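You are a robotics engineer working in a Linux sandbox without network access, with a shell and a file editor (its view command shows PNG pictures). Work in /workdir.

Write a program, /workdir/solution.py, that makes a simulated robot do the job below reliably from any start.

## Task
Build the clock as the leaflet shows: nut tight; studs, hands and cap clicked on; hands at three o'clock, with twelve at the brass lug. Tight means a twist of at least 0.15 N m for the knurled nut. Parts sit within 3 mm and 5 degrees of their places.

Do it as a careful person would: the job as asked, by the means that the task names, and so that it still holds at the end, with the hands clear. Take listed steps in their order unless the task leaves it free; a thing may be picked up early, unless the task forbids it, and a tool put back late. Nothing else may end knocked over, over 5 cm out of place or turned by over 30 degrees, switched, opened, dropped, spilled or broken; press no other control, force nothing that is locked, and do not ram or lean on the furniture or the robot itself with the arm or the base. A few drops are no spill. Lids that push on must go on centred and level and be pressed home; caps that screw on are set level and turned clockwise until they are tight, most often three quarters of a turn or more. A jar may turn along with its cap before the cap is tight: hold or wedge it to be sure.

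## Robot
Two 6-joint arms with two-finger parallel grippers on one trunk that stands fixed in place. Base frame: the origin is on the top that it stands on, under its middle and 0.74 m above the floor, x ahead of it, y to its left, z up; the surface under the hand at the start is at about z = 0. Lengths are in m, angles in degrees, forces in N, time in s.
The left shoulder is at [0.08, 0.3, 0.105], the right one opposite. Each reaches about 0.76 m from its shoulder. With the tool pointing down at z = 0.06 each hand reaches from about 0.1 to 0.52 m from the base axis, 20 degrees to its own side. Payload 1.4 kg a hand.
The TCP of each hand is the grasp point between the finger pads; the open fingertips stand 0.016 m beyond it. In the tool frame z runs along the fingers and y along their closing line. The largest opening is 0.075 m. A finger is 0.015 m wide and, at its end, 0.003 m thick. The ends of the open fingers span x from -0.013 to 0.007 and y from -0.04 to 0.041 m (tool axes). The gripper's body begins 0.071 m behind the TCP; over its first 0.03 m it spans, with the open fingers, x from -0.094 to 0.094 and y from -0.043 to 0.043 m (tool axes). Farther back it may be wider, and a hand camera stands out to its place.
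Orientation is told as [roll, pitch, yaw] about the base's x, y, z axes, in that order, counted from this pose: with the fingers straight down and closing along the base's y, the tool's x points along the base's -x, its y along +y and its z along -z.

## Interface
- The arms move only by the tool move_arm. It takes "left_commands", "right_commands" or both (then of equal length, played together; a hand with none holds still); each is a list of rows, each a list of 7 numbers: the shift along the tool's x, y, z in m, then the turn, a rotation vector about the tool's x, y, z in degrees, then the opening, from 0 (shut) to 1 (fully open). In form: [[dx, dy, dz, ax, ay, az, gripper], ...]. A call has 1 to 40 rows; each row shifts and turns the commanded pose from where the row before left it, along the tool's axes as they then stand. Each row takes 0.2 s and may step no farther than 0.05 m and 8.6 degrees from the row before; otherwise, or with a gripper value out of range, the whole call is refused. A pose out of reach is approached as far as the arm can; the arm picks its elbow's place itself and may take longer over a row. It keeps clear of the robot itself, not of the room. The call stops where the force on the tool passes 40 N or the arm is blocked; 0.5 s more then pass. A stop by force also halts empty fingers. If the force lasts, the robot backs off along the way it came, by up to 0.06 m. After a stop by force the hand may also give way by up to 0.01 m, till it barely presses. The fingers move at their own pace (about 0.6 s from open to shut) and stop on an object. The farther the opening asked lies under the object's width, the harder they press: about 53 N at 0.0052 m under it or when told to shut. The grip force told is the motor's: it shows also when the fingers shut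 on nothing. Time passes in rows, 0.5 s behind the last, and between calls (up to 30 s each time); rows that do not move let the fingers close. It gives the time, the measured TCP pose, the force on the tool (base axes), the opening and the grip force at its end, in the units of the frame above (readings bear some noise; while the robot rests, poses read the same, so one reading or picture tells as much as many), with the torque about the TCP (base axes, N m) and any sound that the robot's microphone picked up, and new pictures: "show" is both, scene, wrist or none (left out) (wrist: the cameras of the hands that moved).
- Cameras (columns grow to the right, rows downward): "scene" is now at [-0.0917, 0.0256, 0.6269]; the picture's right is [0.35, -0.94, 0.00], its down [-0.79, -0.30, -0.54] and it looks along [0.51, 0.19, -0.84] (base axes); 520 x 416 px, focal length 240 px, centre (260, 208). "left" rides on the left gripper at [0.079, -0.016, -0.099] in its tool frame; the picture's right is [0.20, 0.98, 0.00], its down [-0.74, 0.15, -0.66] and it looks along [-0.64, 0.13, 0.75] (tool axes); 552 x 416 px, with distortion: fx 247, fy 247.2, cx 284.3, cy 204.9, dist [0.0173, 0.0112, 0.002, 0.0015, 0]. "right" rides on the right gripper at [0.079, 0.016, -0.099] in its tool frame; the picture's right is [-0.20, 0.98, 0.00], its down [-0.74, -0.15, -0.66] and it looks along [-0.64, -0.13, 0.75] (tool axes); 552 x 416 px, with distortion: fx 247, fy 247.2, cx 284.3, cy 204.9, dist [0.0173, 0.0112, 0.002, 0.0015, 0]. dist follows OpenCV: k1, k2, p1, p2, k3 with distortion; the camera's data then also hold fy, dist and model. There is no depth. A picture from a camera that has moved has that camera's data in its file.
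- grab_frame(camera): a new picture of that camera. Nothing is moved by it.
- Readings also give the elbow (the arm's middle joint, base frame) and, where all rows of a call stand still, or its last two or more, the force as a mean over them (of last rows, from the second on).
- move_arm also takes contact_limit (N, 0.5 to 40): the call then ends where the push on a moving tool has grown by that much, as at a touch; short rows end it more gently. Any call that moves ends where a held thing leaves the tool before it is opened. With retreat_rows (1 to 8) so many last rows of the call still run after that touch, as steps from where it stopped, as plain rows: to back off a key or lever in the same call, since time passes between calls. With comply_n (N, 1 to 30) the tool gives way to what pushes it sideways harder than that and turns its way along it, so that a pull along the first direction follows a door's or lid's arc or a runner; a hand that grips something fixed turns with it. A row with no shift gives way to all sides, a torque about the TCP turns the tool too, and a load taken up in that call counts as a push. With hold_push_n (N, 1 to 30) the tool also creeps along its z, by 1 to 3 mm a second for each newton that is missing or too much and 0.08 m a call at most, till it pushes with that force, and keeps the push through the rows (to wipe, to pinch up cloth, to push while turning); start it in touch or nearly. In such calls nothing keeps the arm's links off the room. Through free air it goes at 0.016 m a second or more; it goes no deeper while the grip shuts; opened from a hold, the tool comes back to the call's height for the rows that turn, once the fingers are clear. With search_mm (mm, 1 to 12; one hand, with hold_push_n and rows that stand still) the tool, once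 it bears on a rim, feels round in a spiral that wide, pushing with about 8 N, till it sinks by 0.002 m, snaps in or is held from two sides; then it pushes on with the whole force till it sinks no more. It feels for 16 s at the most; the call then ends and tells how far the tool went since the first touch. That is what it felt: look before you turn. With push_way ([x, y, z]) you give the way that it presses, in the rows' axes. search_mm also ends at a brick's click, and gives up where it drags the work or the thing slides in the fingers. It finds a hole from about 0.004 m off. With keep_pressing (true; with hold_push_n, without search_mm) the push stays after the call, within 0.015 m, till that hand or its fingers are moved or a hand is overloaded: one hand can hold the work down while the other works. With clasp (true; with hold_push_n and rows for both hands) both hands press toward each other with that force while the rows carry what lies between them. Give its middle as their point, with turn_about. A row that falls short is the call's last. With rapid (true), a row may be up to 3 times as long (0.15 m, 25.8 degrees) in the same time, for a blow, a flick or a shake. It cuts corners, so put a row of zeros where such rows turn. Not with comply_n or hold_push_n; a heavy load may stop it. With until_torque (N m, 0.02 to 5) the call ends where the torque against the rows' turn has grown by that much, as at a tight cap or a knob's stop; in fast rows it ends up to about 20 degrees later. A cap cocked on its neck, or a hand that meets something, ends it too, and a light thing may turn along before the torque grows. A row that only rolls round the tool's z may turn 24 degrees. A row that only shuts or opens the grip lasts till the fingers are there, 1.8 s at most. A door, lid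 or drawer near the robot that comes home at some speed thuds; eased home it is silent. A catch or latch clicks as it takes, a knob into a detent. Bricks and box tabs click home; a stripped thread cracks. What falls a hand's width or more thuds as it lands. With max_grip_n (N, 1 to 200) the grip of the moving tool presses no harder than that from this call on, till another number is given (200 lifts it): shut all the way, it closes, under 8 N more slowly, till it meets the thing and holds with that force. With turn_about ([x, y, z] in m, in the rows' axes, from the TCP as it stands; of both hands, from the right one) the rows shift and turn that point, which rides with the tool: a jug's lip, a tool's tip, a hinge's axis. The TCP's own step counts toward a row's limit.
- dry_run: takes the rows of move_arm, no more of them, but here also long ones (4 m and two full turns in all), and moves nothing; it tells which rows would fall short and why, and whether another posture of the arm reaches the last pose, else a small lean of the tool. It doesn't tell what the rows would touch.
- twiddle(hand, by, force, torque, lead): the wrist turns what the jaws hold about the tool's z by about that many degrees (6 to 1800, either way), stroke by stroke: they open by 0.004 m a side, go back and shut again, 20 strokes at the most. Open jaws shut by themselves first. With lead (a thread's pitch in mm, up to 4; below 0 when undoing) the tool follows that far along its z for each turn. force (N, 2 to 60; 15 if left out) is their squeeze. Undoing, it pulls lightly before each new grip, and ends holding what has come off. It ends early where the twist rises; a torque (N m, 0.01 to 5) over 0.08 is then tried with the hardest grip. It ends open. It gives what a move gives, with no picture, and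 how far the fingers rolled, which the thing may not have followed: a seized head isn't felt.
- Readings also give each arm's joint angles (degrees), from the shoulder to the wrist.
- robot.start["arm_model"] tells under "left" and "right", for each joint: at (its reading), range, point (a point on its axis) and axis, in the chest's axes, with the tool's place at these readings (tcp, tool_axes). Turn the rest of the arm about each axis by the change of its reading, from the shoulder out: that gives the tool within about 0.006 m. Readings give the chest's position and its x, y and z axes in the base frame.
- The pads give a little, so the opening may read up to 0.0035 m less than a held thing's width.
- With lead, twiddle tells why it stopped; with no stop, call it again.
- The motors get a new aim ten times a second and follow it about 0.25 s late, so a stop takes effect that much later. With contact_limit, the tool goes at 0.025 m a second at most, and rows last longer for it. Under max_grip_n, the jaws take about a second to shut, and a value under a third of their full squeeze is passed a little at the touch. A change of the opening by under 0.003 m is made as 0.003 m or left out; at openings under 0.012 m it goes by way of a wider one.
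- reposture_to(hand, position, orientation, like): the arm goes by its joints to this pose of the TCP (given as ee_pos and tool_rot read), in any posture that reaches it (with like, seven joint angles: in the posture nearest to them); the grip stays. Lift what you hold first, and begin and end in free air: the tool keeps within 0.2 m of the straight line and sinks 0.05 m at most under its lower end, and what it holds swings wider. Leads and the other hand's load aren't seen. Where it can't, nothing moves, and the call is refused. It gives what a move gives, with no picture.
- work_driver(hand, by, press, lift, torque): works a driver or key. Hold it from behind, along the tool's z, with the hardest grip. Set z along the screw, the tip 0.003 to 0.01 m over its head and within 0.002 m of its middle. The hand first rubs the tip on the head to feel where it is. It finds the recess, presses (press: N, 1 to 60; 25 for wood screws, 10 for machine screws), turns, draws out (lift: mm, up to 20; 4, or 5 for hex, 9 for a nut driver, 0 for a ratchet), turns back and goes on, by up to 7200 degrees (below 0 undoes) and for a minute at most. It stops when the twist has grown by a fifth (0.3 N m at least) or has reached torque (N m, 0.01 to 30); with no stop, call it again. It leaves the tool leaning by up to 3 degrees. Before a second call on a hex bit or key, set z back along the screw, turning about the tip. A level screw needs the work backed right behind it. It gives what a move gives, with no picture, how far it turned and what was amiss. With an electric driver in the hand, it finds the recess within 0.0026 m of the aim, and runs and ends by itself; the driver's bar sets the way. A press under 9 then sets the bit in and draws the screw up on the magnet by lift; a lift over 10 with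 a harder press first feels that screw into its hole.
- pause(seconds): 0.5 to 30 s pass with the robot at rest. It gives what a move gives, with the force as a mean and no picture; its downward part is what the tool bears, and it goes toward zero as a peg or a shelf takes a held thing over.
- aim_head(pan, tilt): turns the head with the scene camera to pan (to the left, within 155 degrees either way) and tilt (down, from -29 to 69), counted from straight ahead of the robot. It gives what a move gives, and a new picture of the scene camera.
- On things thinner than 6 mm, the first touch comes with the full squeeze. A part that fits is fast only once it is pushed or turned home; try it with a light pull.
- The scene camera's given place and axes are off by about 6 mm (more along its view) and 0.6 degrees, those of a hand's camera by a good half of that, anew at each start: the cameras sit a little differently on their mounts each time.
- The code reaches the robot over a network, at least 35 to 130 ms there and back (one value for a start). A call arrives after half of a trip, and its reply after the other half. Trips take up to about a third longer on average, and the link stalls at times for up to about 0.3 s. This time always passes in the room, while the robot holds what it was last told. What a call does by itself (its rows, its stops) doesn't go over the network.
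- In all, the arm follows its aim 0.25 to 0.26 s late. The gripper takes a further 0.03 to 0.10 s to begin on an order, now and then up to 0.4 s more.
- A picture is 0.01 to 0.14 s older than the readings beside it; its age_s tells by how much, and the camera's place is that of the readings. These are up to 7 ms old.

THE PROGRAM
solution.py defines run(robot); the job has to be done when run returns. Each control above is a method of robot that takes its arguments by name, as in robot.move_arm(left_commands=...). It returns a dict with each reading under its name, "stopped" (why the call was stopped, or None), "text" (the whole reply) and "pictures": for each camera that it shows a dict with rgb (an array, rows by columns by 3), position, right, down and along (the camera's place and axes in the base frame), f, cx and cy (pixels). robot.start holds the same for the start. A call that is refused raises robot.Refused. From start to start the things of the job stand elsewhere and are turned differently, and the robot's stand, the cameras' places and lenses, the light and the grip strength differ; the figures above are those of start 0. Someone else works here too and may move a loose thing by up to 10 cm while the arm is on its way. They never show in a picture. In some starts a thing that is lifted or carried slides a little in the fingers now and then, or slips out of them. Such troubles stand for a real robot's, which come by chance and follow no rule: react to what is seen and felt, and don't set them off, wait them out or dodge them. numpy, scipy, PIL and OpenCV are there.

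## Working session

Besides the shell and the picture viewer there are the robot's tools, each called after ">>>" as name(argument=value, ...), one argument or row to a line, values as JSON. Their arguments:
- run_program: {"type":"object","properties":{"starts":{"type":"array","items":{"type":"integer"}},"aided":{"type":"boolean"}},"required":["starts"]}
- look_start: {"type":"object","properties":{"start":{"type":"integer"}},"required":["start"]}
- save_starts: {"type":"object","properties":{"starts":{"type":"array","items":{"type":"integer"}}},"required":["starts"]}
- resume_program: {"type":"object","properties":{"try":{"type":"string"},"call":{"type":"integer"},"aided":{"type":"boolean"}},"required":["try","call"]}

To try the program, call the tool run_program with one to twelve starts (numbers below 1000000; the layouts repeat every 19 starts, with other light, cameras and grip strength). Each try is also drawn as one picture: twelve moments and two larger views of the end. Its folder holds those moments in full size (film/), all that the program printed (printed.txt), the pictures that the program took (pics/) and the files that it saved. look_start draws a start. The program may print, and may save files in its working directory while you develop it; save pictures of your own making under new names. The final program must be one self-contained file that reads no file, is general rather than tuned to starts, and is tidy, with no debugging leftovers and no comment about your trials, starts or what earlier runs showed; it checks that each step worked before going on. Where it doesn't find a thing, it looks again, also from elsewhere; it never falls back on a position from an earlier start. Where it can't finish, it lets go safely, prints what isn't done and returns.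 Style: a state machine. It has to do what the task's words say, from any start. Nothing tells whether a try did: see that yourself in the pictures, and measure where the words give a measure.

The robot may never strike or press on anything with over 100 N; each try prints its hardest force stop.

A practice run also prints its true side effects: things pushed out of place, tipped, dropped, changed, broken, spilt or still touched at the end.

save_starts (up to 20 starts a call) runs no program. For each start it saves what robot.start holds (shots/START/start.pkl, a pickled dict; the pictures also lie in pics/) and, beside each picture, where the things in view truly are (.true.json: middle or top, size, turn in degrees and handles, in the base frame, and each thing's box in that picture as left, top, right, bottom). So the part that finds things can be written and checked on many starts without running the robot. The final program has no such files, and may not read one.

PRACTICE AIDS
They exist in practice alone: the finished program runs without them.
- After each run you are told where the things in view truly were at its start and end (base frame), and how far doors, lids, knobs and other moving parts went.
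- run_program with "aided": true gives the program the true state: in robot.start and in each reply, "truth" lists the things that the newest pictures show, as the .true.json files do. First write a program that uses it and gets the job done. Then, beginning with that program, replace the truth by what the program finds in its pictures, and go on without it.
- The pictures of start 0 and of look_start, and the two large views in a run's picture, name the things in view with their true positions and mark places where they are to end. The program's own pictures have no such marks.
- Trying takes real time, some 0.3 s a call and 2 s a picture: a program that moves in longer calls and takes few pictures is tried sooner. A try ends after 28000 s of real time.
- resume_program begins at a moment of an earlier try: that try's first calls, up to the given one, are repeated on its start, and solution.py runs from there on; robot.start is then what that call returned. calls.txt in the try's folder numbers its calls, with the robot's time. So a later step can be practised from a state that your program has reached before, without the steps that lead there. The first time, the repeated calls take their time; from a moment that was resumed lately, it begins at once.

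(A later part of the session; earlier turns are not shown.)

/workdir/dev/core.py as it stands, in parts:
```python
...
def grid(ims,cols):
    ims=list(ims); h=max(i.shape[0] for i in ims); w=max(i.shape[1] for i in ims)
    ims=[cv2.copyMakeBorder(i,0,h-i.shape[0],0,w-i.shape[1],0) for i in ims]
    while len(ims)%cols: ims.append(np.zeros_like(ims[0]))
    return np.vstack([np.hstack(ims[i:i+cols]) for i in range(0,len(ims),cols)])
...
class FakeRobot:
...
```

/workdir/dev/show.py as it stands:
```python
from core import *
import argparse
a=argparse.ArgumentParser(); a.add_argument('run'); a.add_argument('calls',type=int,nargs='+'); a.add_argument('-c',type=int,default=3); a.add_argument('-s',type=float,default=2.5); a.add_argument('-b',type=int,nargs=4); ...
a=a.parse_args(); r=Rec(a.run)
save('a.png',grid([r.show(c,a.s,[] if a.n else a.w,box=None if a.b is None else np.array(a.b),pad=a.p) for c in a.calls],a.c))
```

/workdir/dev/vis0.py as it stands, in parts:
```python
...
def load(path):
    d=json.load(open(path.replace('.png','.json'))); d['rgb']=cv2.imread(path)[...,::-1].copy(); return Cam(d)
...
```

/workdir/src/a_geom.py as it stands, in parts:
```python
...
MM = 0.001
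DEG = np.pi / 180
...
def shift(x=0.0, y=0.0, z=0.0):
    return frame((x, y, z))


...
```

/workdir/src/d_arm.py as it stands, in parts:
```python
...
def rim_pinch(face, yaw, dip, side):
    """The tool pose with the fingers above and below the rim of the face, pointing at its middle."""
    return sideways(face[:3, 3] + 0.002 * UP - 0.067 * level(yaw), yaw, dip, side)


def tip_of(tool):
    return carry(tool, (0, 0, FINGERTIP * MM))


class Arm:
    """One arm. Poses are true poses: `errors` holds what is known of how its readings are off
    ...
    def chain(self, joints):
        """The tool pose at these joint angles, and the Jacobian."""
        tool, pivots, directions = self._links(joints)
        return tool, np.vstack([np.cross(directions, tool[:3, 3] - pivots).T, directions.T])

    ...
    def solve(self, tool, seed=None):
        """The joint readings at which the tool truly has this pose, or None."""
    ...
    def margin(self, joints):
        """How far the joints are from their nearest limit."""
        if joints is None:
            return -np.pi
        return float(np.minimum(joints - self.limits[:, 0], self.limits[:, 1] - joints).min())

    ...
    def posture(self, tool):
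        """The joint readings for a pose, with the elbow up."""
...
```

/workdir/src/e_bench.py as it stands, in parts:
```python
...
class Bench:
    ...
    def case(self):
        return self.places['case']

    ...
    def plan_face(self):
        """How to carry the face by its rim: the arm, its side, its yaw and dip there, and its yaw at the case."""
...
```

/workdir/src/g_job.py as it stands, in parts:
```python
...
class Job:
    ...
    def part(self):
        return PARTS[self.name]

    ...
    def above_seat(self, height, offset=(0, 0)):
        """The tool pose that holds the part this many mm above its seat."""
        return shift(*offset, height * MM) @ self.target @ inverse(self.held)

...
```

```bash
cd /workdir && grep -v -e travel -e taken -e settle runs/026_start1/log.txt | sed -n '/PICK hour hand/,$p' | cut -c1-150 | grep -v -e '] clock' | head -75; echo; grep -v -e travel -e taken -e settle runs/026_start4/log.txt | sed -n '/PICK hour hand/,$p' | cut -c1-150| grep -v -e '] clock' 
```

```text
[401] ===== PICK hour hand t=606
[403] board 0.99 239 [ 0.35 -0.37  2.08 -0.24 -0.13 -0.29]
[403] see hour hand 1.00 74 [-0.75  0.05  0.05 -0.   -0.01  0.22] T<[319.  -6.  19.] -83.0 0 [16. 22.]>
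[410] grip left tip [317.7  10.7  20.1] F [-0.5, -1.0, 0.7] T [0.05, 0.01, 0.0] open 14.5 60.90
[411] see hour hand 1.00 26 [-0.73 -0.38  0.03  0.   -0.    1.55] T<[319.  -6.  19.] -82.0 0 [16. 22.]>
[411] held [ 1.3 -0.2 17.2] [-179.9   -0.1  178.5]
[412] ===== SET_ON hour hand t=618
[414] in hand 0.90 25 px 0.45 [ 0.1   0.04 -1.01 -0.03  1.85 -0.48] T<[335. 134.  84.] -93.0 25 [73. 94.]>
[414] seat 0.56 90 [-0.93  1.7 ]
[414] mark left case 0.74 [-0.21  0.13  0.78  0.51  0.35 -0.64]
[416]    touch 0.00 1.69 [-2.6, 1.5, -0.3]
[417]    touch 2.50 4.18 [-0.3, -0.2, 2.3]
[417]   probed 0.68
[418] in hand 0.88 26 px 0.13 [ 0.11  0.05  0.12 -0.   -0.68  0.1 ] T<[341. 137.  66.] -91.0 0 [63. 69.]>
[418]   held [ 0.2 -0.1 18.9] [-179.9   -0.1  178.5] aside [4.64 0.05] at [4.78 0.62]
[420]   peck 18 h -0.12 miss [0.02 1.35] aim [0. 0.] [0.8, 0.0, 5.9]
[421] in hand 0.96 26 px 0.37 [ 0.98  0.04 -0.89 -0.01 -1.18  0.3 ] T<[336. 138.  66.] -92.0 0 [63. 69.]>
[421]   caught [ 0.51  2.07 18.07]
[423]   peck 18 h -0.03 miss [-0.09  0.34] aim [-0.01 -0.61] [-0.2, -1.2, 3.1]
[424] in hand 0.92 26 px 0.31 [ 0.83  0.02 -0.65 -0.01 -1.3   0.2 ] T<[336. 137.  66.] -92.0 0 [63. 69.]>
[424]   caught [-0.08  0.28 18.03]
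[426]   peck 18 h -2.06 miss [-0.02 -1.7 ] aim [-0.04 -0.69] [-0.6, 0.4, 0.1]
[427]   peck 18 h -6.47 miss [-0.51 -1.21] aim [-0.04 -0.69] [-0.8, -0.4, 0.8]
[429]   peck 7 h -0.59 miss [-0.38 -0.82] aim [-0.04 -0.69] [0.8, -0.3, 3.1]
[430] in hand 0.96 26 px 0.40 [ 0.99 -0.03 -0.27 -0.   -2.26  0.21] T<[335. 135.  54.] -92.0 1 [51. 58.]>
[430]   caught [-0.2  -1.28  6.21]
[432]   peck 7 h -0.79 miss [-0.29 -0.85] aim [ 0.13 -0.32] [1.6, -1.2, 3.2]
[433] in hand 0.96 25 px 0.41 [ 1.04 -0.01 -0.34 -0.   -2.28  0.2 ] T<[335. 135.  54.] -92.0 1 [51. 58.]>
[433]   caught [-0.35 -1.09  6.12]
[435]   peck 7 h -0.98 miss [-0.05 -0.58] aim [0.19 0.13] [-1.2, -1.3, 3.9]
[436]   peck 7 h -0.91 miss [-0.17 -0.7 ] aim [0.19 0.13] [-0.6, -1.0, 4.8]
[437] in hand 0.96 25 px 0.45 [ 1.08  0.05 -0.52 -0.01 -2.12  0.22] T<[335. 136.  54.] -92.0 1 [51. 58.]>
[437]   caught [-0.42 -0.78  6.02]
[439]   peck 7 h -0.68 miss [-0.07 -0.28] aim [0.28 0.3 ] [0.2, -0.9, 3.0]
[440] in hand 0.96 24 px 0.45 [ 1.13  0.02 -0.44 -0.01 -2.36  0.11] T<[335. 136.  54.] -92.0 1 [51. 58.]>
[440]   caught [-0.69 -0.45  6.03]
[442]   peck 7 h -0.77 miss [-0.43 -0.74] aim [0.42 0.57] [0.3, -0.4, 3.4]
[443] in hand 0.92 25 px 0.43 [ 1.07  0.04 -0.73 -0.01 -1.98  0.15] T<[336. 135.  54.] -92.0 1 [51. 58.]>
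[443]   caught [-0.78 -0.84  6.04]
[445]   peck 7 h -0.47 miss [-0.7  -0.76] aim [0.41 0.86] [-0.3, -0.3, 4.0]
[446] in hand 0.96 24 px 0.41 [ 1.04  0.04 -0.69 -0.01 -1.92  0.05] T<[336. 135.  54.] -92.0 1 [51. 58.]>
[446]   caught [-0.48 -0.97  6.05]
[448]   peck 7 h -0.77 miss [-0.59 -0.27] aim [0.91 1.09] [1.1, -1.3, 4.2]
[449] in hand 0.96 25 px 0.47 [ 1.11  0.06 -0.57 -0.01 -2.12  0.08] T<[336. 136.  54.] -92.0 1 [51. 58.]>
[449]   caught [-0.57 -0.41  5.95]
[451]   peck 7 h -0.66 miss [-0.81 -0.84] aim [1.12 1.44] [0.1, -0.1, 1.7]
[452] in hand 0.96 25 px 0.44 [ 1.03  0.03 -0.35 -0.01 -2.28  0.02] T<[336. 136.  54.] -92.0 1 [51. 58.]>
[452]   caught [-0.69 -0.39  6.01]
[454]   peck 7 h -0.67 miss [0.18 0.08] aim [1.36 1.59] [0.6, -0.5, 4.0]
[455] in hand 0.96 25 px 0.45 [ 1.11  0.03 -0.49 -0.01 -2.27 -0.01] T<[336. 136.  54.] -92.0 1 [51. 58.]>
[455]   caught [-0.18 -0.25  5.99]
[457]   peck 7 h -0.89 miss [-0.45 -0.45] aim [1.54 1.65] [0.3, -1.3, 2.8]
[458]   peck 7 h -0.81 miss [-0.28 -0.22] aim [1.54 1.65] [1.5, -1.9, 5.5]
[459] in hand 0.96 25 px 0.49 [ 1.2   0.04 -0.5  -0.01 -2.59  0.06] T<[336. 136.  55.] -91.0 2 [51. 58.]>
[459]   caught [-0.53 -0.33  5.98]
[461]   peck 7 h -0.68 miss [-1.07 -0.8 ] aim [1.4  1.86] [0.0, 0.1, 2.2]
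[462] in hand 0.96 25 px 0.53 [ 1.24  0.07 -0.6  -0.01 -2.57  0.07] T<[336. 136.  55.] -91.0 1 [51. 58.]>
[462]   caught [-0.75 -0.41  5.99]
[464]   peck 7 h -0.78 miss [-0.61 -0.31] aim [2.01 1.94] [-0.4, -0.6, 3.6]
[465] in hand 0.96 26 px 0.51 [ 1.21  0.07 -0.64 -0.01 -2.43  0.05] T<[336. 136.  55.] -91.0 1 [51. 58.]>
[465]   caught [-0.73 -0.4   6.  ]
[467]   peck 7 h -0.87 miss [-1.39 -1.34] aim [2.39 2.39] [-0.2, -0.4, 3.7]
[468]   peck 7 h -0.88 miss [-0.67 -0.26] aim [2.39 2.39] [1.1, -2.2, 5.9]
[469] in hand 0.96 25 px 0.52 [ 1.25  0.06 -0.64 -0.01 -2.57  0.06] T<[336. 136.  55.] -91.0 1 [51. 58.]>
[469]   caught [-0.89 -0.45  6.02]
[471]   peck 7 h -0.79 miss [-0.09 -0.28] aim [2.39 2.33] [-1.8, 0.1, 0.5]
[472] in hand 0.96 25 px 0.48 [ 1.19  0.03 -0.46 -0.01 -2.67 -0.04] T<[336. 136.  55.] -91.0 1 [51. 58.]>
[472]   caught [-0.32 -0.34  5.97]
[474]   peck 7 h -0.79 miss [-0.7  -0.41] aim [2.78 2.39] [-0.9, -2.1, 4.2]
[475] in hand 0.96 25 px 0.51 [ 1.22  0.04 -0.47 -0.01 -2.69  0.03] T<[336. 136.  55.] -91.0 1 [51. 58.]>
[475]   caught [-0.31 -0.48  5.96]
[477]   peck 7 h -0.78 miss [-0.13 -0.61] aim [2.88 2.87] [-0.4, 0.5, 1.7]
[478] in hand 0.92 25 px 0.47 [ 1.18  0.02 -0.48 -0.01 -2.71 -0.02] T<[336. 136.  55.] -91.0 1 [51. 58.]>
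[478]   caught [-0.17 -0.51  5.93]
[480]   peck 7 h -0.48 miss [0.44 0.33] aim [2.89 2.77] [1.4, -2.5, 2.9]

[403] ===== PICK hour hand t=624
[406] board 0.95 303 [ 2.15  0.13  1.15 -0.01  0.3  -0.08]
[406] see hour hand 0.97 90 [-0.06 -2.28 -0.1   0.   -0.   -0.58] T<[222. -25.  19.] -119.0 0 [16. 22.]>
[410] grip right tip [226.5  -7.4  19.3] F [0.6, 0.0, 0.5] T [-0.01, -0.02, 0.04] open 14.3 55.90
[411] see hour hand 0.96 74 [ -0.07  -0.36  -0.07  -0.     0.   -11.85] T<[219. -24.  19.] -131.0 1 [16. 23.]>
[411] held [ 0.2  0.3 16.8] [179.8  -0.2  12.1]
[412] ===== HAND_OVER hour hand t=638
[414]    touch 0.00 2.36 [-0.5, -0.1, 0.6]
[415]    touch 2.50 3.78 [0.3, 2.3, 1.7]
[415] put right tip [140.  130.4   5.1] F [0.3, 2.3, 1.7] T [0.01, 0.04, -0.01] open 14.3 55.90
[418] ===== PICK hour hand t=646
[421] see hour hand 1.00 69 [ 1.37  3.3   0.04  0.   -0.01 -0.3 ] T<[147. 109.   3.] -85.0 3 [-2.  7.]>
[423]    touch 0.00 -0.50 [-0.5, 0.1, 0.7]
[424]    touch 2.50 1.50 [-0.3, 0.5, 3.1]
[425]    touch 5.00 3.80 [-0.9, -0.3, 4.9]
[426] see hour hand 0.94 80 [-1.2   0.45 -0.08  0.    0.01  0.27] T<[147. 109.   3.] -85.0 3 [-2.  7.]>
[430] grip left tip [144.7 129.9   4. ] F [-0.1, 0.5, 0.7] T [-0.03, 0.02, 0.04] open 14.7 55.80
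[431] see hour hand 1.00 27 [ 0.22  0.84  0.   -0.   -0.   -2.99] T<[147. 109.   3.] -88.0 3 [-2.  7.]>
[431] held [-0.  -0.1 16.2] [ 180.     0.  -176.8]
[432] ===== SET_ON hour hand t=669
[434] in hand 1.00 26 px 0.25 [-0.13  0.19  0.53 -0.04 -0.58  0.38] T<[336. 137.  82.] -92.0 0 [79. 85.]>
[434] seat 0.84 71 [ 0.31 -0.25]
[434] mark left case 0.81 [ 0.69 -0.98 -0.04 -0.02 -0.14 -1.06]
[436]    touch 0.00 2.08 [-0.1, -0.3, 1.4]
[437]    touch 2.50 4.59 [0.4, -0.5, 3.9]
[437]   probed 1.09
[438] in hand 0.84 26 px 0.29 [ 0.51 -0.03 -0.96  0.01  1.04  0.07] T<[342. 136.  66.] -93.0 1 [63. 69.]>
[438]   held [-0.9  0.1 17.6] [ 180.     0.  -176.8] aside [5.   0.09] at [5.19 0.55]
[440]   peck 18 h -0.11 miss [1.48 1.94] aim [0. 0.] [2.1, -1.5, 5.5]
[441] in hand 0.84 26 px 0.42 [ 0.54  0.14 -0.38 -0.02 -0.44  0.27] T<[338. 137.  66.] -93.0 1 [63. 69.]>
[441]   caught [ 2.24  2.14 18.18]
[443]   peck 18 h 0.08 miss [0.82 1.3 ] aim [-0.67 -0.87] [1.6, -0.9, 5.6]
[444] in hand 0.84 26 px 0.49 [ 0.56  0.19 -0.67 -0.02 -0.18  0.38] T<[337. 137.  66.] -93.0 1 [63. 69.]>
[444]   caught [ 1.12  2.09 18.15]
[446]   peck 18 h -4.82 miss [0.33 0.66] aim [-1.11 -1.39] [0.2, 0.7, 0.8]
[448]   peck 7 h -1.02 miss [0.79 0.3 ] aim [-1.11 -1.39] [1.4, 1.0, 4.5]
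[449]   peck 7 h -1.12 miss [0.9  0.39] aim [-1.11 -1.39] [1.1, -1.7, 5.8]
[450] in hand 0.89 26 px 0.46 [ 0.74  0.1  -0.47 -0.01 -0.73  0.15] T<[337. 135.  54.] -93.0 1 [51. 58.]>
[450]   caught [0.83 0.16 6.34]
[452]   peck 7 h -1.02 miss [-0.23  0.58] aim [-1.51 -1.57] [0.1, -1.1, 2.8]
[453]   peck 7 h -4.32 miss [-0.4  -0.15] aim [-1.51 -1.57] [0.9, 0.5, 0.6]
[453] ===== SNAP hour hand t=690
[454]   push 8 [ 0.16  0.13 -0.02] [-1.0, -1.7, 8.3] 
[455]   push 13 [ 0.11  0.   -0.52] [-0.4, -0.1, 12.3] 
[456]   push 18 [-0.15 -0.18 -1.03] [-1.0, 0.9, 15.9] 
[457]   ~ move_arm heard: snap
[457]   push 22 [-0.25 -0.53 -2.22] [0.9, 0.2, 20.7] snap
[460] ===== INSPECT hour hand t=698
[462] inspect hour hand 0.86 [ 0.14  0.25  0.02 -0.   -0.   -1.56] T<[336. 135.  48.] -93.0 0 [45. 51.]>
[462] ===== CHOOSE hour hand t=699
[462] ===== PICK minute hand t=699
[465] board 0.96 274 [ 0.33 -0.51 -0.5  -0.11  0.4  -0.45]
[465] see minute hand 0.96 99 [-0.15  0.42 -0.01 -0.   -0.   -0.09] T<[147. -78.  19.] -29.0 0 [16. 22.]>
[473] grip right tip [ 129.2 -100.7   16.8] F [-0.3, 0.2, 0.2] T [0.01, 0.02, -0.02] open 14.7 56.00
[474] see minute hand 0.98 41 [-0.61  0.16  0.   -0.   -0.    0.75] T<[147. -78.  19.] -29.0 0 [16. 22.]>
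[474] held [ 0.1  0.  16.7] [180.   -0.  179.4]
[475] ===== HAND_OVER minute hand t=718
[477]    touch 0.00 0.78 [-0.7, -3.7, -0.9]
[478]    touch 2.50 1.49 [0.3, 1.4, 1.0]
[479]    touch 5.00 4.01 [1.1, 4.0, 1.8]
[479] put right tip [140.7 130.4   2.7] F [1.1, 4.0, 1.8] T [-0.03, -0.03, 0.02] open 14.7 56.20
[482] ===== PICK minute hand t=729
[485] see minute hand 0.96 96 [ 2.01 -2.51  0.04 -0.   -0.01 -0.41] T<[165. 149.   2.] -40.0 2 [-2.  7.]>
[487]    touch 0.00 -0.17 [-0.5, 0.1, 0.5]
[488]    touch 2.50 1.42 [0.2, 1.0, 4.0]
[489]    touch 5.00 3.82 [-0.6, 0.5, 5.3]
[490] see minute hand 0.87 108 [-0.97 -0.66 -0.03 -0.    0.01  0.27] T<[165. 149.   2.] -40.0 2 [-2.  7.]>
[496] grip left tip [142.6 129.6   3.9] F [-0.3, 0.0, -0.5] T [-0.03, 0.04, -0.01] open 14.7 55.80
[497] see minute hand 1.00 38 [-0.27  0.99  0.   -0.   -0.   -1.25] T<[165. 149.   2.] -41.0 2 [-2.  7.]>
[497] held [ 0.6  0.1 16.3] [ 179.8   -0.1 -178.8]
[498] ===== SET_ON minute hand t=752
[500] in hand 0.97 38 px 0.23 [-0.11  0.09 -0.1  -0.01  0.51  0.05] T<[367. 152.  82.] -92.0 0 [79. 85.]>
[500] seat 0.66 71 [0.28 0.05]
[500] mark left case 0.83 [-0.57  1.03 -0.48  0.14  0.11  0.5 ]
[502]    touch 0.00 2.76 [0.3, -1.1, 1.1]
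[502]   probed 1.76
[503] in hand 0.97 37 px 0.16 [-0.22 -0.    0.16  0.    0.03 -0.11] T<[369. 157.  66.] -91.0 0 [63. 69.]>
[503]   held [-0.7  0.4 18.3] [ 179.8   -0.1 -178.8] aside [0.14 4.5 ] at [2.47 6.37]
[505]   peck 11 h 0.00 miss [1.28 2.87] aim [0. 0.] [1.6, -1.2, 4.6]
[506] in hand 1.00 37 px 0.17 [ 0.24  0.04 -0.15 -0.01 -0.3  -0.03] T<[368. 156.  66.] -91.0 0 [63. 69.]>
[506]   caught [ 1.94  4.22 10.99]
[508]   peck 11 h -0.19 miss [1.   1.54] aim [-0.58 -1.29] [1.0, -0.2, 4.1]
[509] in hand 1.00 38 px 0.25 [ 0.5   0.03 -0.44 -0.   -0.46  0.04] T<[368. 153.  66.] -91.0 0 [63. 69.]>
[509]   caught [ 1.28  1.98 11.  ]
[511]   peck 11 h 0.01 miss [1.02 0.36] aim [-1.1  -1.92] [2.1, -0.4, 4.9]
[512] in hand 0.97 38 px 0.29 [ 0.38  0.08 -0.2  -0.01 -0.4   0.07] T<[368. 152.  66.] -91.0 0 [63. 69.]>
[512]   caught [ 1.35  0.9  11.02]
[514]   peck 11 h -4.49 miss [0.21 0.46] aim [-1.55 -2.22] [0.8, -0.3, 0.2]
[514] ===== SNAP minute hand t=769
[515]   push 8 [ 1.22  1.08 -0.31] [0.1, -0.9, 8.3] 
[516]   push 13 [ 1.14  0.9  -0.81] [0.5, -1.2, 12.7] 
[517]   ~ move_arm heard: snap
[517]   push 18 [ 1.3   1.3  -2.22] [1.2, -0.1, 17.5] snap
[520] ===== INSPECT minute hand t=776
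[522] inspect minute hand 0.97 [ 0.09  0.08  0.03  0.   -0.01 -0.13] T<[367. 151.  54.] -91.0 0 [51. 57.]>
[522] ===== CHOOSE minute hand t=777
[522] ===== PICK cap t=777
[524] board 0.65 229 [ 2.25  8.38  1.67  0.08  0.39 -1.13]
[524] see cap 1.00 32 [ -0.9  -11.79   0.02   0.    -0.     0.21] T<[ 202. -143.   21.] -119.0 0 [16. 26.]>
[533] grip left tip [ 195.6 -138.7   17.9] F [-0.5, -0.1, -0.8] T [-0.03, -0.01, 0.01] open 10.8 55.40
[534] see cap 0.64 11 [-1.33 -1.34  0.    0.   -0.    0.14] T<[ 200. -142.   21.] -108.0 1 [16. 26.]>
[534] held [ 0.1  0.9 15.6] [-180.     0.3  -43. ]
[535] ===== SET_ON cap t=791
[537] in hand 0.70 11 px 0.16 [ 0.11  0.04 -0.04 -0.    0.08 -0.  ] T<[334. 154.  87.] -153.0 1 [82. 92.]>
[537] seat 0.83 85 [ 0.14 -0.06]
[537] mark left case 0.83 [ 0.19  0.29 -0.2   0.13  0.31  0.67]
[539]    touch 0.00 2.27 [-0.1, -0.3, 1.5]
[540]    touch 2.50 4.67 [0.2, -1.5, 4.4]
[540]   probed 1.17
[541] in hand 0.78 9 px 0.67 [ 1.32 -0.03  0.09  0.   -6.22 -0.01] T<[336. 157.  73.] -153.0 0 [68. 78.]>
[541]   held [-0.7  1.1 16.9] [-180.     0.3  -43. ] aside [1.65 3.09] at [2.91 4.44]
[543]   peck 5 h -3.21 miss [1.37 2.05] aim [0. 0.] [2.6, 0.0, 0.5]
[543] ===== SNAP cap t=802
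[544]   push 8 [ 1.08  1.3  -0.22] [1.8, -1.6, 8.9] 
[545]   push 13 [ 0.98  0.99 -0.72] [0.4, -0.6, 13.4] 
[546]   push 18 [ 0.87  0.77 -1.22] [-0.6, 0.4, 16.8] 
[547]   push 22 [ 0.92  0.67 -1.53] [-1.0, 0.5, 20.2] 
[550] ===== PRESS cap t=810
[557]   push 10 [ 0.38 -0.37 -3.15] [1.0, 0.2, 8.6] 
[558]   push 20 [ 0.81 -0.58 -4.14] [0.5, -0.5, 17.8] 
[559]   push 26 [ 0.71 -0.59 -4.65] [0.1, -0.3, 23.9] 
[560]   push 31 [-0.95 -0.44 -6.36] [0.8, 0.8, 27.0] 
[561]   push 35 [-1.36 -0.03 -8.87] [0.3, 0.3, 28.4] 
[562] SETBACK cap the cap does not click on
[562] ===== RECOVER cap t=824
[562] recover left tip [335.5 155.1  78.3] F [-0.1, 0.5, -0.2] T [-0.01, 0.01, 0.01] open 0.0 42.50
[569] scan {'case': [(0.39, 202.0, -45.0), (0.39, 145.0, -72.0)], 'board': [(0.92, 178.0, -60.0), (0.33, 220.0, 3.0)], 'face': [(0.41, 334.0, 147.0), 
[569] TRUTH {'washer': [([0.336, 0.152, 0.035], -105.0, 0, [0.034, 0.037])], 'nut': [([0.337, 0.152, 0.04], -148.0, 0, [0.037, 0.043])], 'hour hand': 
```

```bash
cd /workdir/dev && ls ../runs/026_start4/film; python show.py 026_start4 524 534 537 541 -b 215 150 365 300 -s 3.2 -c 4 -n; cp ../pics/a.png ../pics/b.png; python show.py 026_start1 411 414 418 430 -b 200 120 380 310 -s 2.8 -c 4 -w -1; python - <<'EOF'
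import cv2,numpy as np
a=cv2.imread('/workdir/pics/a.png');b=cv2.imread('/workdir/pics/b.png')
from core import grid
cv2.imwrite('/workdir/pics/a.png',grid([b,a],1))
EOF
```

```text
00_0s.png
01_37s.png
02_78s.png
03_100s.png
04_147s.png
05_206s.png
06_288s.png
07_401s.png
08_567s.png
09_662s.png
10_775s.png
11_832s.png
```

View /workdir/pics/a.png

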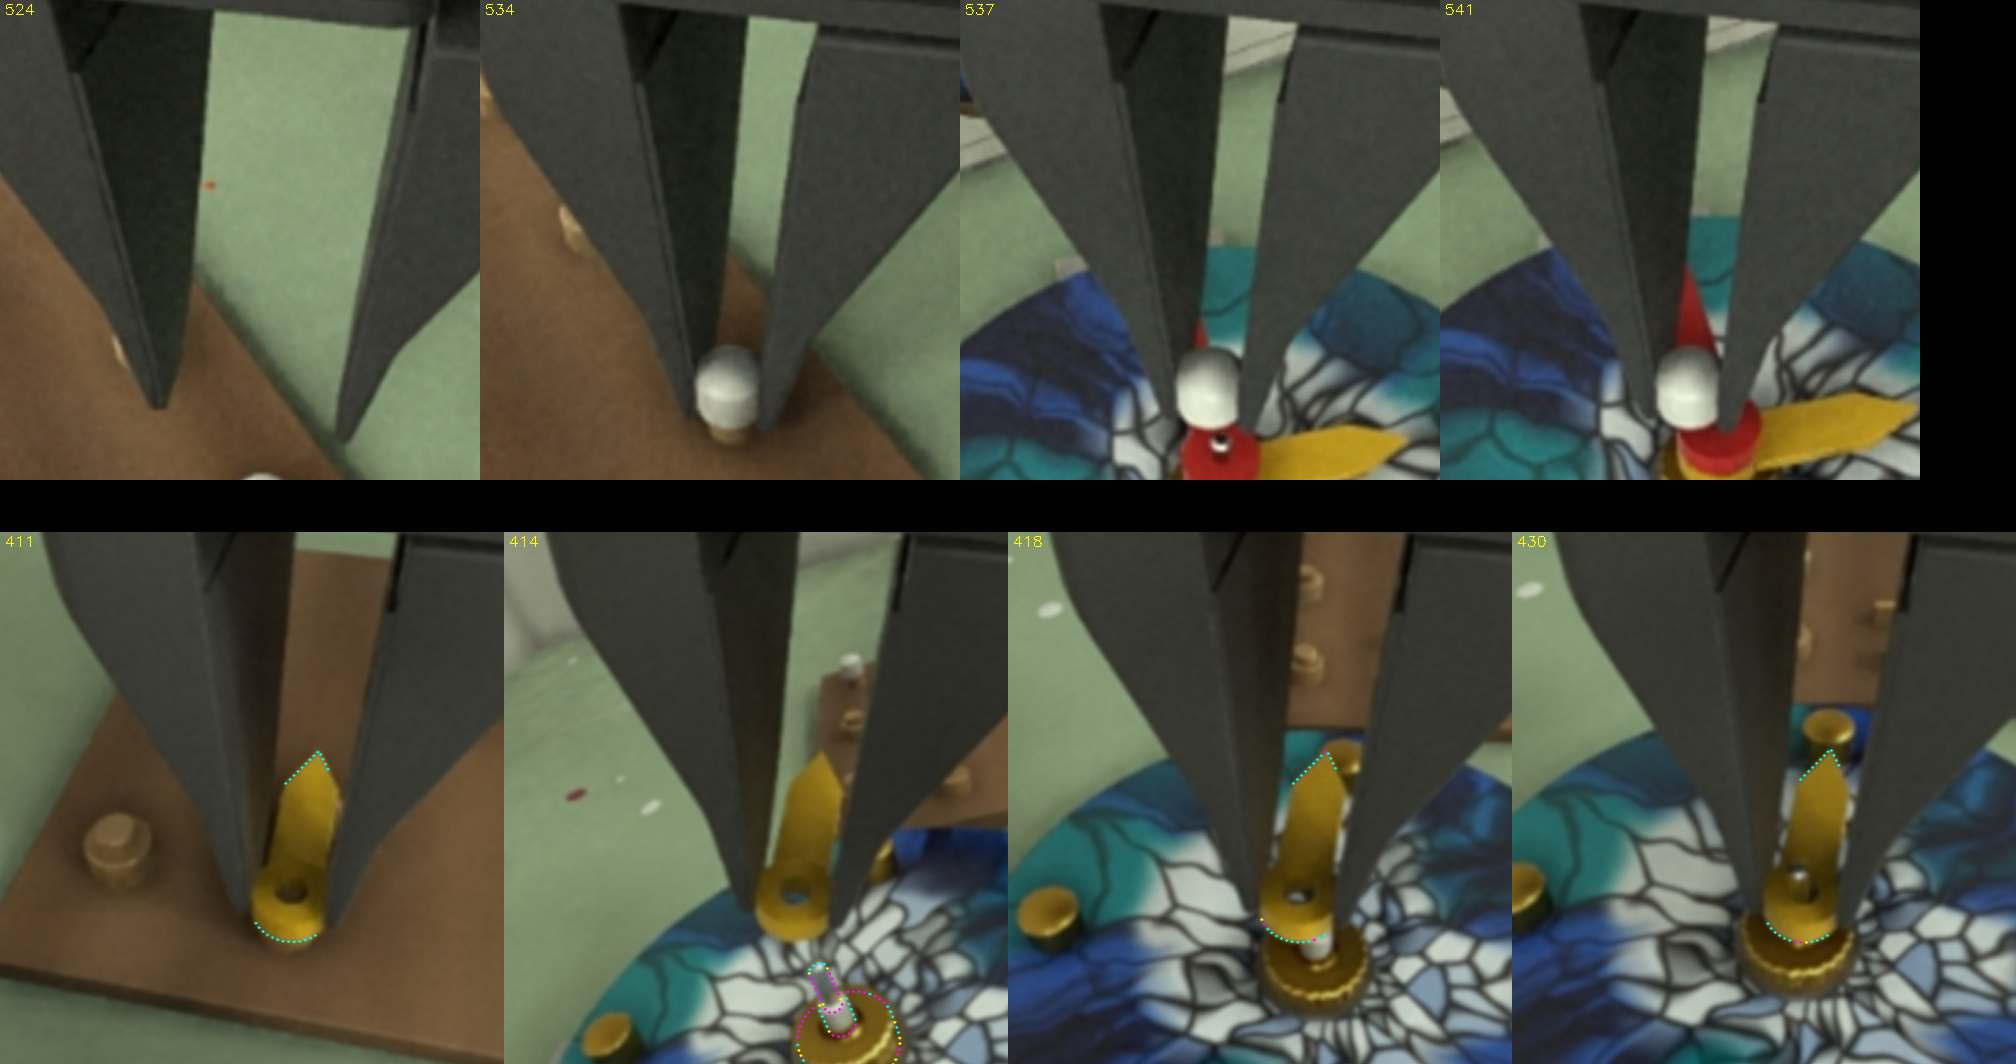

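```bash
cd /workdir/dev && cat >> core.py <<'EOF'
def checkpoint(path):
    "load a job checkpoint offline"
    class U(pickle.Unpickler):
        def persistent_load(s,i): return None if i=='robot' else i[1] if isinstance(i,tuple) else globals()[i]
        def find_class(s,m,n): return globals()[n] if n in ('Solid','Fit','Part','State') else super().find_class(m,n)
    return U(open(glob.glob('/workdir/runs/'+path)[0],'rb')).load()[0]
def log(*a): print(*[('%.2f'%x) if isinstance(x,float) else x for x in a])
def pp(pose): return '%s %s' % ((pose[:3, 3] / MM).round(1), Rotation.from_matrix(pose[:3, :3]).as_euler('xyz', degrees=True).round(1))
def near(*a): return ''
EOF
python - <<'EOF'
from core import *
j=checkpoint('026_start1/ck_412_*'); rig=j.rig; arm=j.arm
print(np.degrees(arm.limits).T, arm.errors[:6]/DEG)
j.target=rig.case@j.part.seat
for h in (10,20,25,30,35,45):
    t=j.above_seat(h); q=arm.posture(t); print(h, None if q is None else q/DEG, arm.margin(q)/DEG)
j=checkpoint('026_start6/ck_114_LIFT*'); rig=j.rig
arm,side,yaw,dip,laid=rig.plan_face(); face=rig.places['face']
for dz in (0,0.03,0.05,0.08):
    q=arm.posture(shift(z=dz) @ rim_pinch(face, yaw, dip, side) @ shift(z=-0.035)); print(dz, None if q is None else q/DEG)
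j=checkpoint('026_start3/ck_166_INS*'); arm=j.arm
for dz in (0,0.01,0.02,0.03): q=arm.solve(shift(z=dz)@arm.tool); print(tip_of(arm.tool),dz,None if q is None else q/DEG)
EOF
python show.py 026_start4 563 565 567 -b 150 100 450 330 -s 2 -c 3 -n
```

```text
[[-148.  -88.    2.  -88.    2. -118.]
 [ 173.  118.  175.   88.  178.  118.]] [-0.2627  0.821  -0.8972  1.5052 -0.2532  2.2223]
10 [ 35.5621  14.3949 100.113   64.0656  90.0872 301.0149] -183.01488515883221
20 [ 35.5621  14.0322  98.2725  66.2689  90.0872 301.0149] -183.01485799894724
25 [ 35.5621  13.8816  97.3173  67.3746  90.0872 301.0148] -183.01484444198982
30 [ 35.5621  13.7517  96.3384  68.4835  90.0872 301.0148] -183.01483090000426
35 [ 35.5621  13.6426  95.3352  69.5958  90.0872 301.0148] -183.01481737258806
45 [ 35.5621  13.4876  93.2541  71.832   90.0872 301.0148] -183.01479035925877
face plans [(12, 'left', -1, -48, 14, -58), (14, 'left', -1, -52, 19, -62), (17, 'left', -1, -48, 19, -58), (19, 'left', -1, -52, 24, -62)]
0 [-57.9429  41.9007 103.6817  82.9302  18.5878 -47.8737]
0.03 [-57.9429  37.8248 102.5116  88.1762  18.5878 -47.8737]
0.05 [-57.9429  35.3776 101.3007  91.8343  18.5878 -47.8737]
0.08 [-57.9429  32.1521  98.8343  97.5263  18.5879 -47.8736]
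[0.3387 0.1021 0.0671] 0 [36.02   34.7961 70.6059 82.99   90.5807 -1.8657]
[0.3387 0.1021 0.0671] 0.01 [36.0201 34.7356 68.4313 85.2248 90.581  -1.8656]
[0.3387 0.1021 0.0671] 0.02 [36.0203 34.7805 66.0871 87.5239 90.5813 -1.8657]
[0.3387 0.1021 0.0671] 0.03 [36.0205 34.9411 63.5527 89.8976 90.5818 -1.8659]
```

View /workdir/pics/a.png

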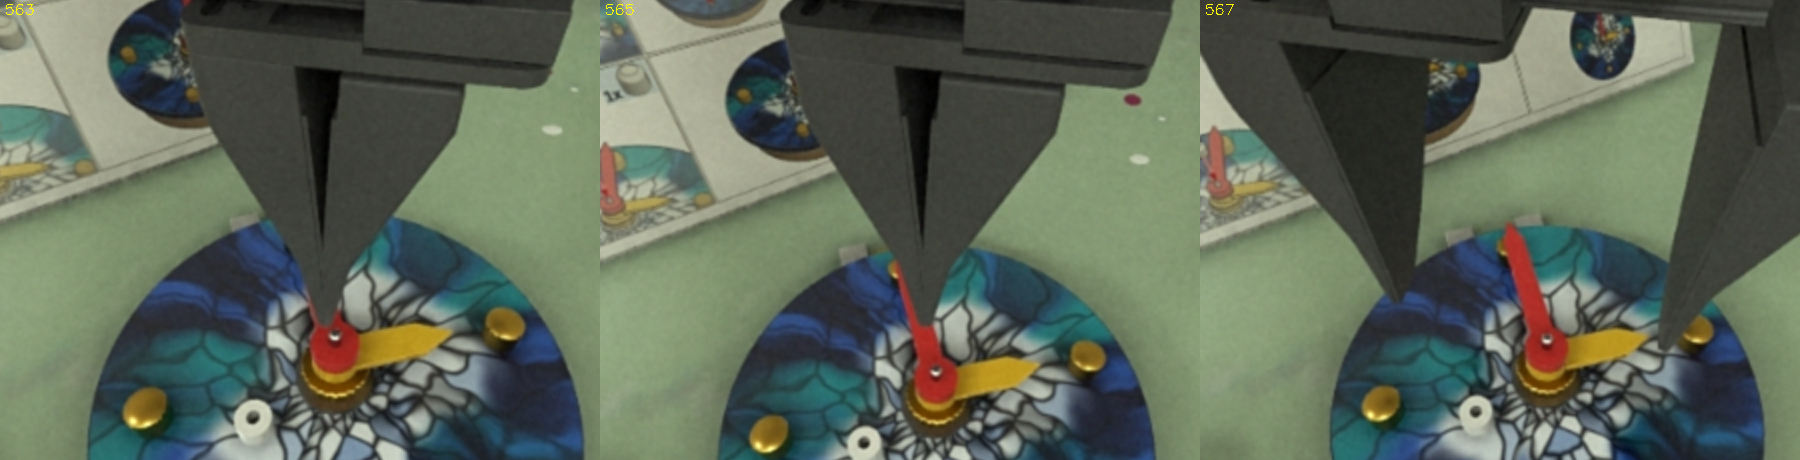

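```bash
cd /workdir/dev && sed -n '/^\[283\]/,/SETBACK/p' ../runs/026_start2/log.txt | cut -c1-150; grep -h "] board" ../runs/026*/log.txt | cut -c1-100; python - <<'EOF'
from core import *
for s in ('left','right'):
    a=Arm(FakeRobot(0),s); print(a.axes, a.first/DEG)
    for q in ([0,25,76,79,90,0],[30,25,76,79,90,0],[0,25,76,79,90,30],[0,25,76,79,60,0]):
        t=a.chain(np.radians(q))[0]; print(q, pp(t), t[:3,2])
EOF
python show.py 026_start4 524 -s 1.6 -w 0 -b 0 0 552 416
```

```text
[283] stroke left tip [335.9 150.   37.8] F [1.7, -1.5, 3.9] T [0.01, 0.03, 0.02] open 22.6 49.70
[287]    settle [-0.7  0.2 -0.6]
[288] nut grip left tip [336.5 152.1  38.3] F [0.3, 0.1, -0.2] T [-0.01, 0.07, 0.05] open 21.3 49.40
[289] stroke left tip [335.5 150.3  37.6] F [0.9, -1.2, 3.5] T [0.09, 0.14, 0.04] open 21.1 49.80
[293]    settle [-1.4  0.6 -0.3]
[294]    settle [-1.4  0.6 -0.3]
[295]    settle [-1.8 -0.1 -0.6]
[296]    settle [-2.3  1.4 -2.2]
[297]    settle [-3.6  1.6 -1.9]
[298]    settle [-3.9  1.6 -2.9]
[299] nut grip left tip [336.2 152.1  35.1] F [-0.2, -0.3, -0.4] T [0.0, -0.01, 0.0] open 24.9 49.80
[299] SETBACK nut the fingers did not close on the nut
[174] board 0.97 318 [-2.47 -0.53  0.34 -0.51 -0.24 -0.05]
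[132] board 0.96 208 [-1.14 -0.59 -0.41 -0.12 -0.22 -0.08]
[160] board 0.89 270 [-0.27 -1.42  0.32 -0.05 -0.3  -0.27]
[267] board 0.98 199 [ 2.2  -2.19  0.89  0.59 -0.11 -0.2 ]
[296] board 0.93 297 [ 1.2  -1.25  2.29  0.01 -0.21 -0.06]
[333] board 0.95 274 [ 0.55 -0.47  2.6  -0.15 -0.49 -0.27]
[369] board 0.96 207 [ 3.57 -2.01  3.84 -0.25  0.34 -0.01]
[403] board 0.99 239 [ 0.35 -0.37  2.08 -0.24 -0.13 -0.29]
[179] board 0.95 170 [-0.37  0.13  0.78 -0.08 -0.31 -0.23]
[214] board 1.00 249 [ 0.92 -0.71  1.17 -0.21  0.07 -0.03]
[119] board 0.94 288 [ 0.02  0.29 -0.19  0.03 -0.08  0.08]
[118] board 0.92 219 [ 2.03 -2.44  3.28  0.05 -0.83 -1.03]
[152] board 0.96 240 [ 2.7   0.59  4.1   0.16 -0.54 -0.76]
[291] board 0.96 193 [ 2.71 -3.59  3.51 -0.12 -0.66 -1.  ]
[318] board 1.00 258 [ 3.4  -3.97  3.98  0.   -0.55 -0.92]
[352] board 1.00 315 [ 3.24 -3.39  4.64  0.1  -0.63 -0.87]
[378] board 0.75 219 [ 3.66 -4.58  4.15  0.08 -0.87 -0.72]
[406] board 0.95 303 [ 2.15  0.13  1.15 -0.01  0.3  -0.08]
[465] board 0.96 274 [ 0.33 -0.51 -0.5  -0.11  0.4  -0.45]
[524] board 0.65 229 [ 2.25  8.38  1.67  0.08  0.39 -1.13]
[[ 0.      0.     -1.    ]
 [ 0.0067  1.      0.    ]
 [ 0.0067  1.      0.    ]
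 [ 0.0067  1.      0.    ]
 [ 0.9997 -0.0067 -0.0232]
 [ 0.0232  0.0044  0.9997]] [ 0.38 25.71 76.44 79.17 89.74  0.33]
[0, 25, 76, 79, 90, 0] [399.4 299.7 116.1] [-180.   -0.  180.] [-0.0001 -0.     -1.    ]
[30, 25, 76, 79, 90, 0] [353.9 130.  116.1] [-180.   -0.  150.] [-0.0001  0.0001 -1.    ]
[0, 25, 76, 79, 90, 30] [405.3 277.8 116.1] [ 180.   -0. -150.] [-0.0001 -0.     -1.    ]
[0, 25, 76, 79, 60, 0] [399.4 216.6 138.4] [-150.   -0.  180.] [-0.0001 -0.5    -0.866 ]
[[ 0.      0.      1.    ]
 [-0.0066  1.      0.    ]
 [-0.0066  1.      0.    ]
 [-0.0066  1.      0.    ]
 [-0.9996 -0.0066  0.0284]
 [-0.0284  0.0043 -0.9996]] [ 0.38 26.36 73.68 81.59 89.74 -0.47]
[0, 25, 76, 79, 90, 0] [ 399.4 -300.2  116. ] [-180.    0.  180.] [ 0.0001 -0.0001 -1.    ]
[30, 25, 76, 79, 90, 0] [ 353.9 -130.5  116. ] [-180.    0. -150.] [ 0.0001 -0.     -1.    ]
[0, 25, 76, 79, 90, 30] [ 405.3 -278.2  116. ] [-180.    0.  150.] [ 0.0001 -0.0001 -1.    ]
[0, 25, 76, 79, 60, 0] [ 399.4 -217.1  138.3] [150.   0. 180.] [ 0.0001  0.4999 -0.8661]
```

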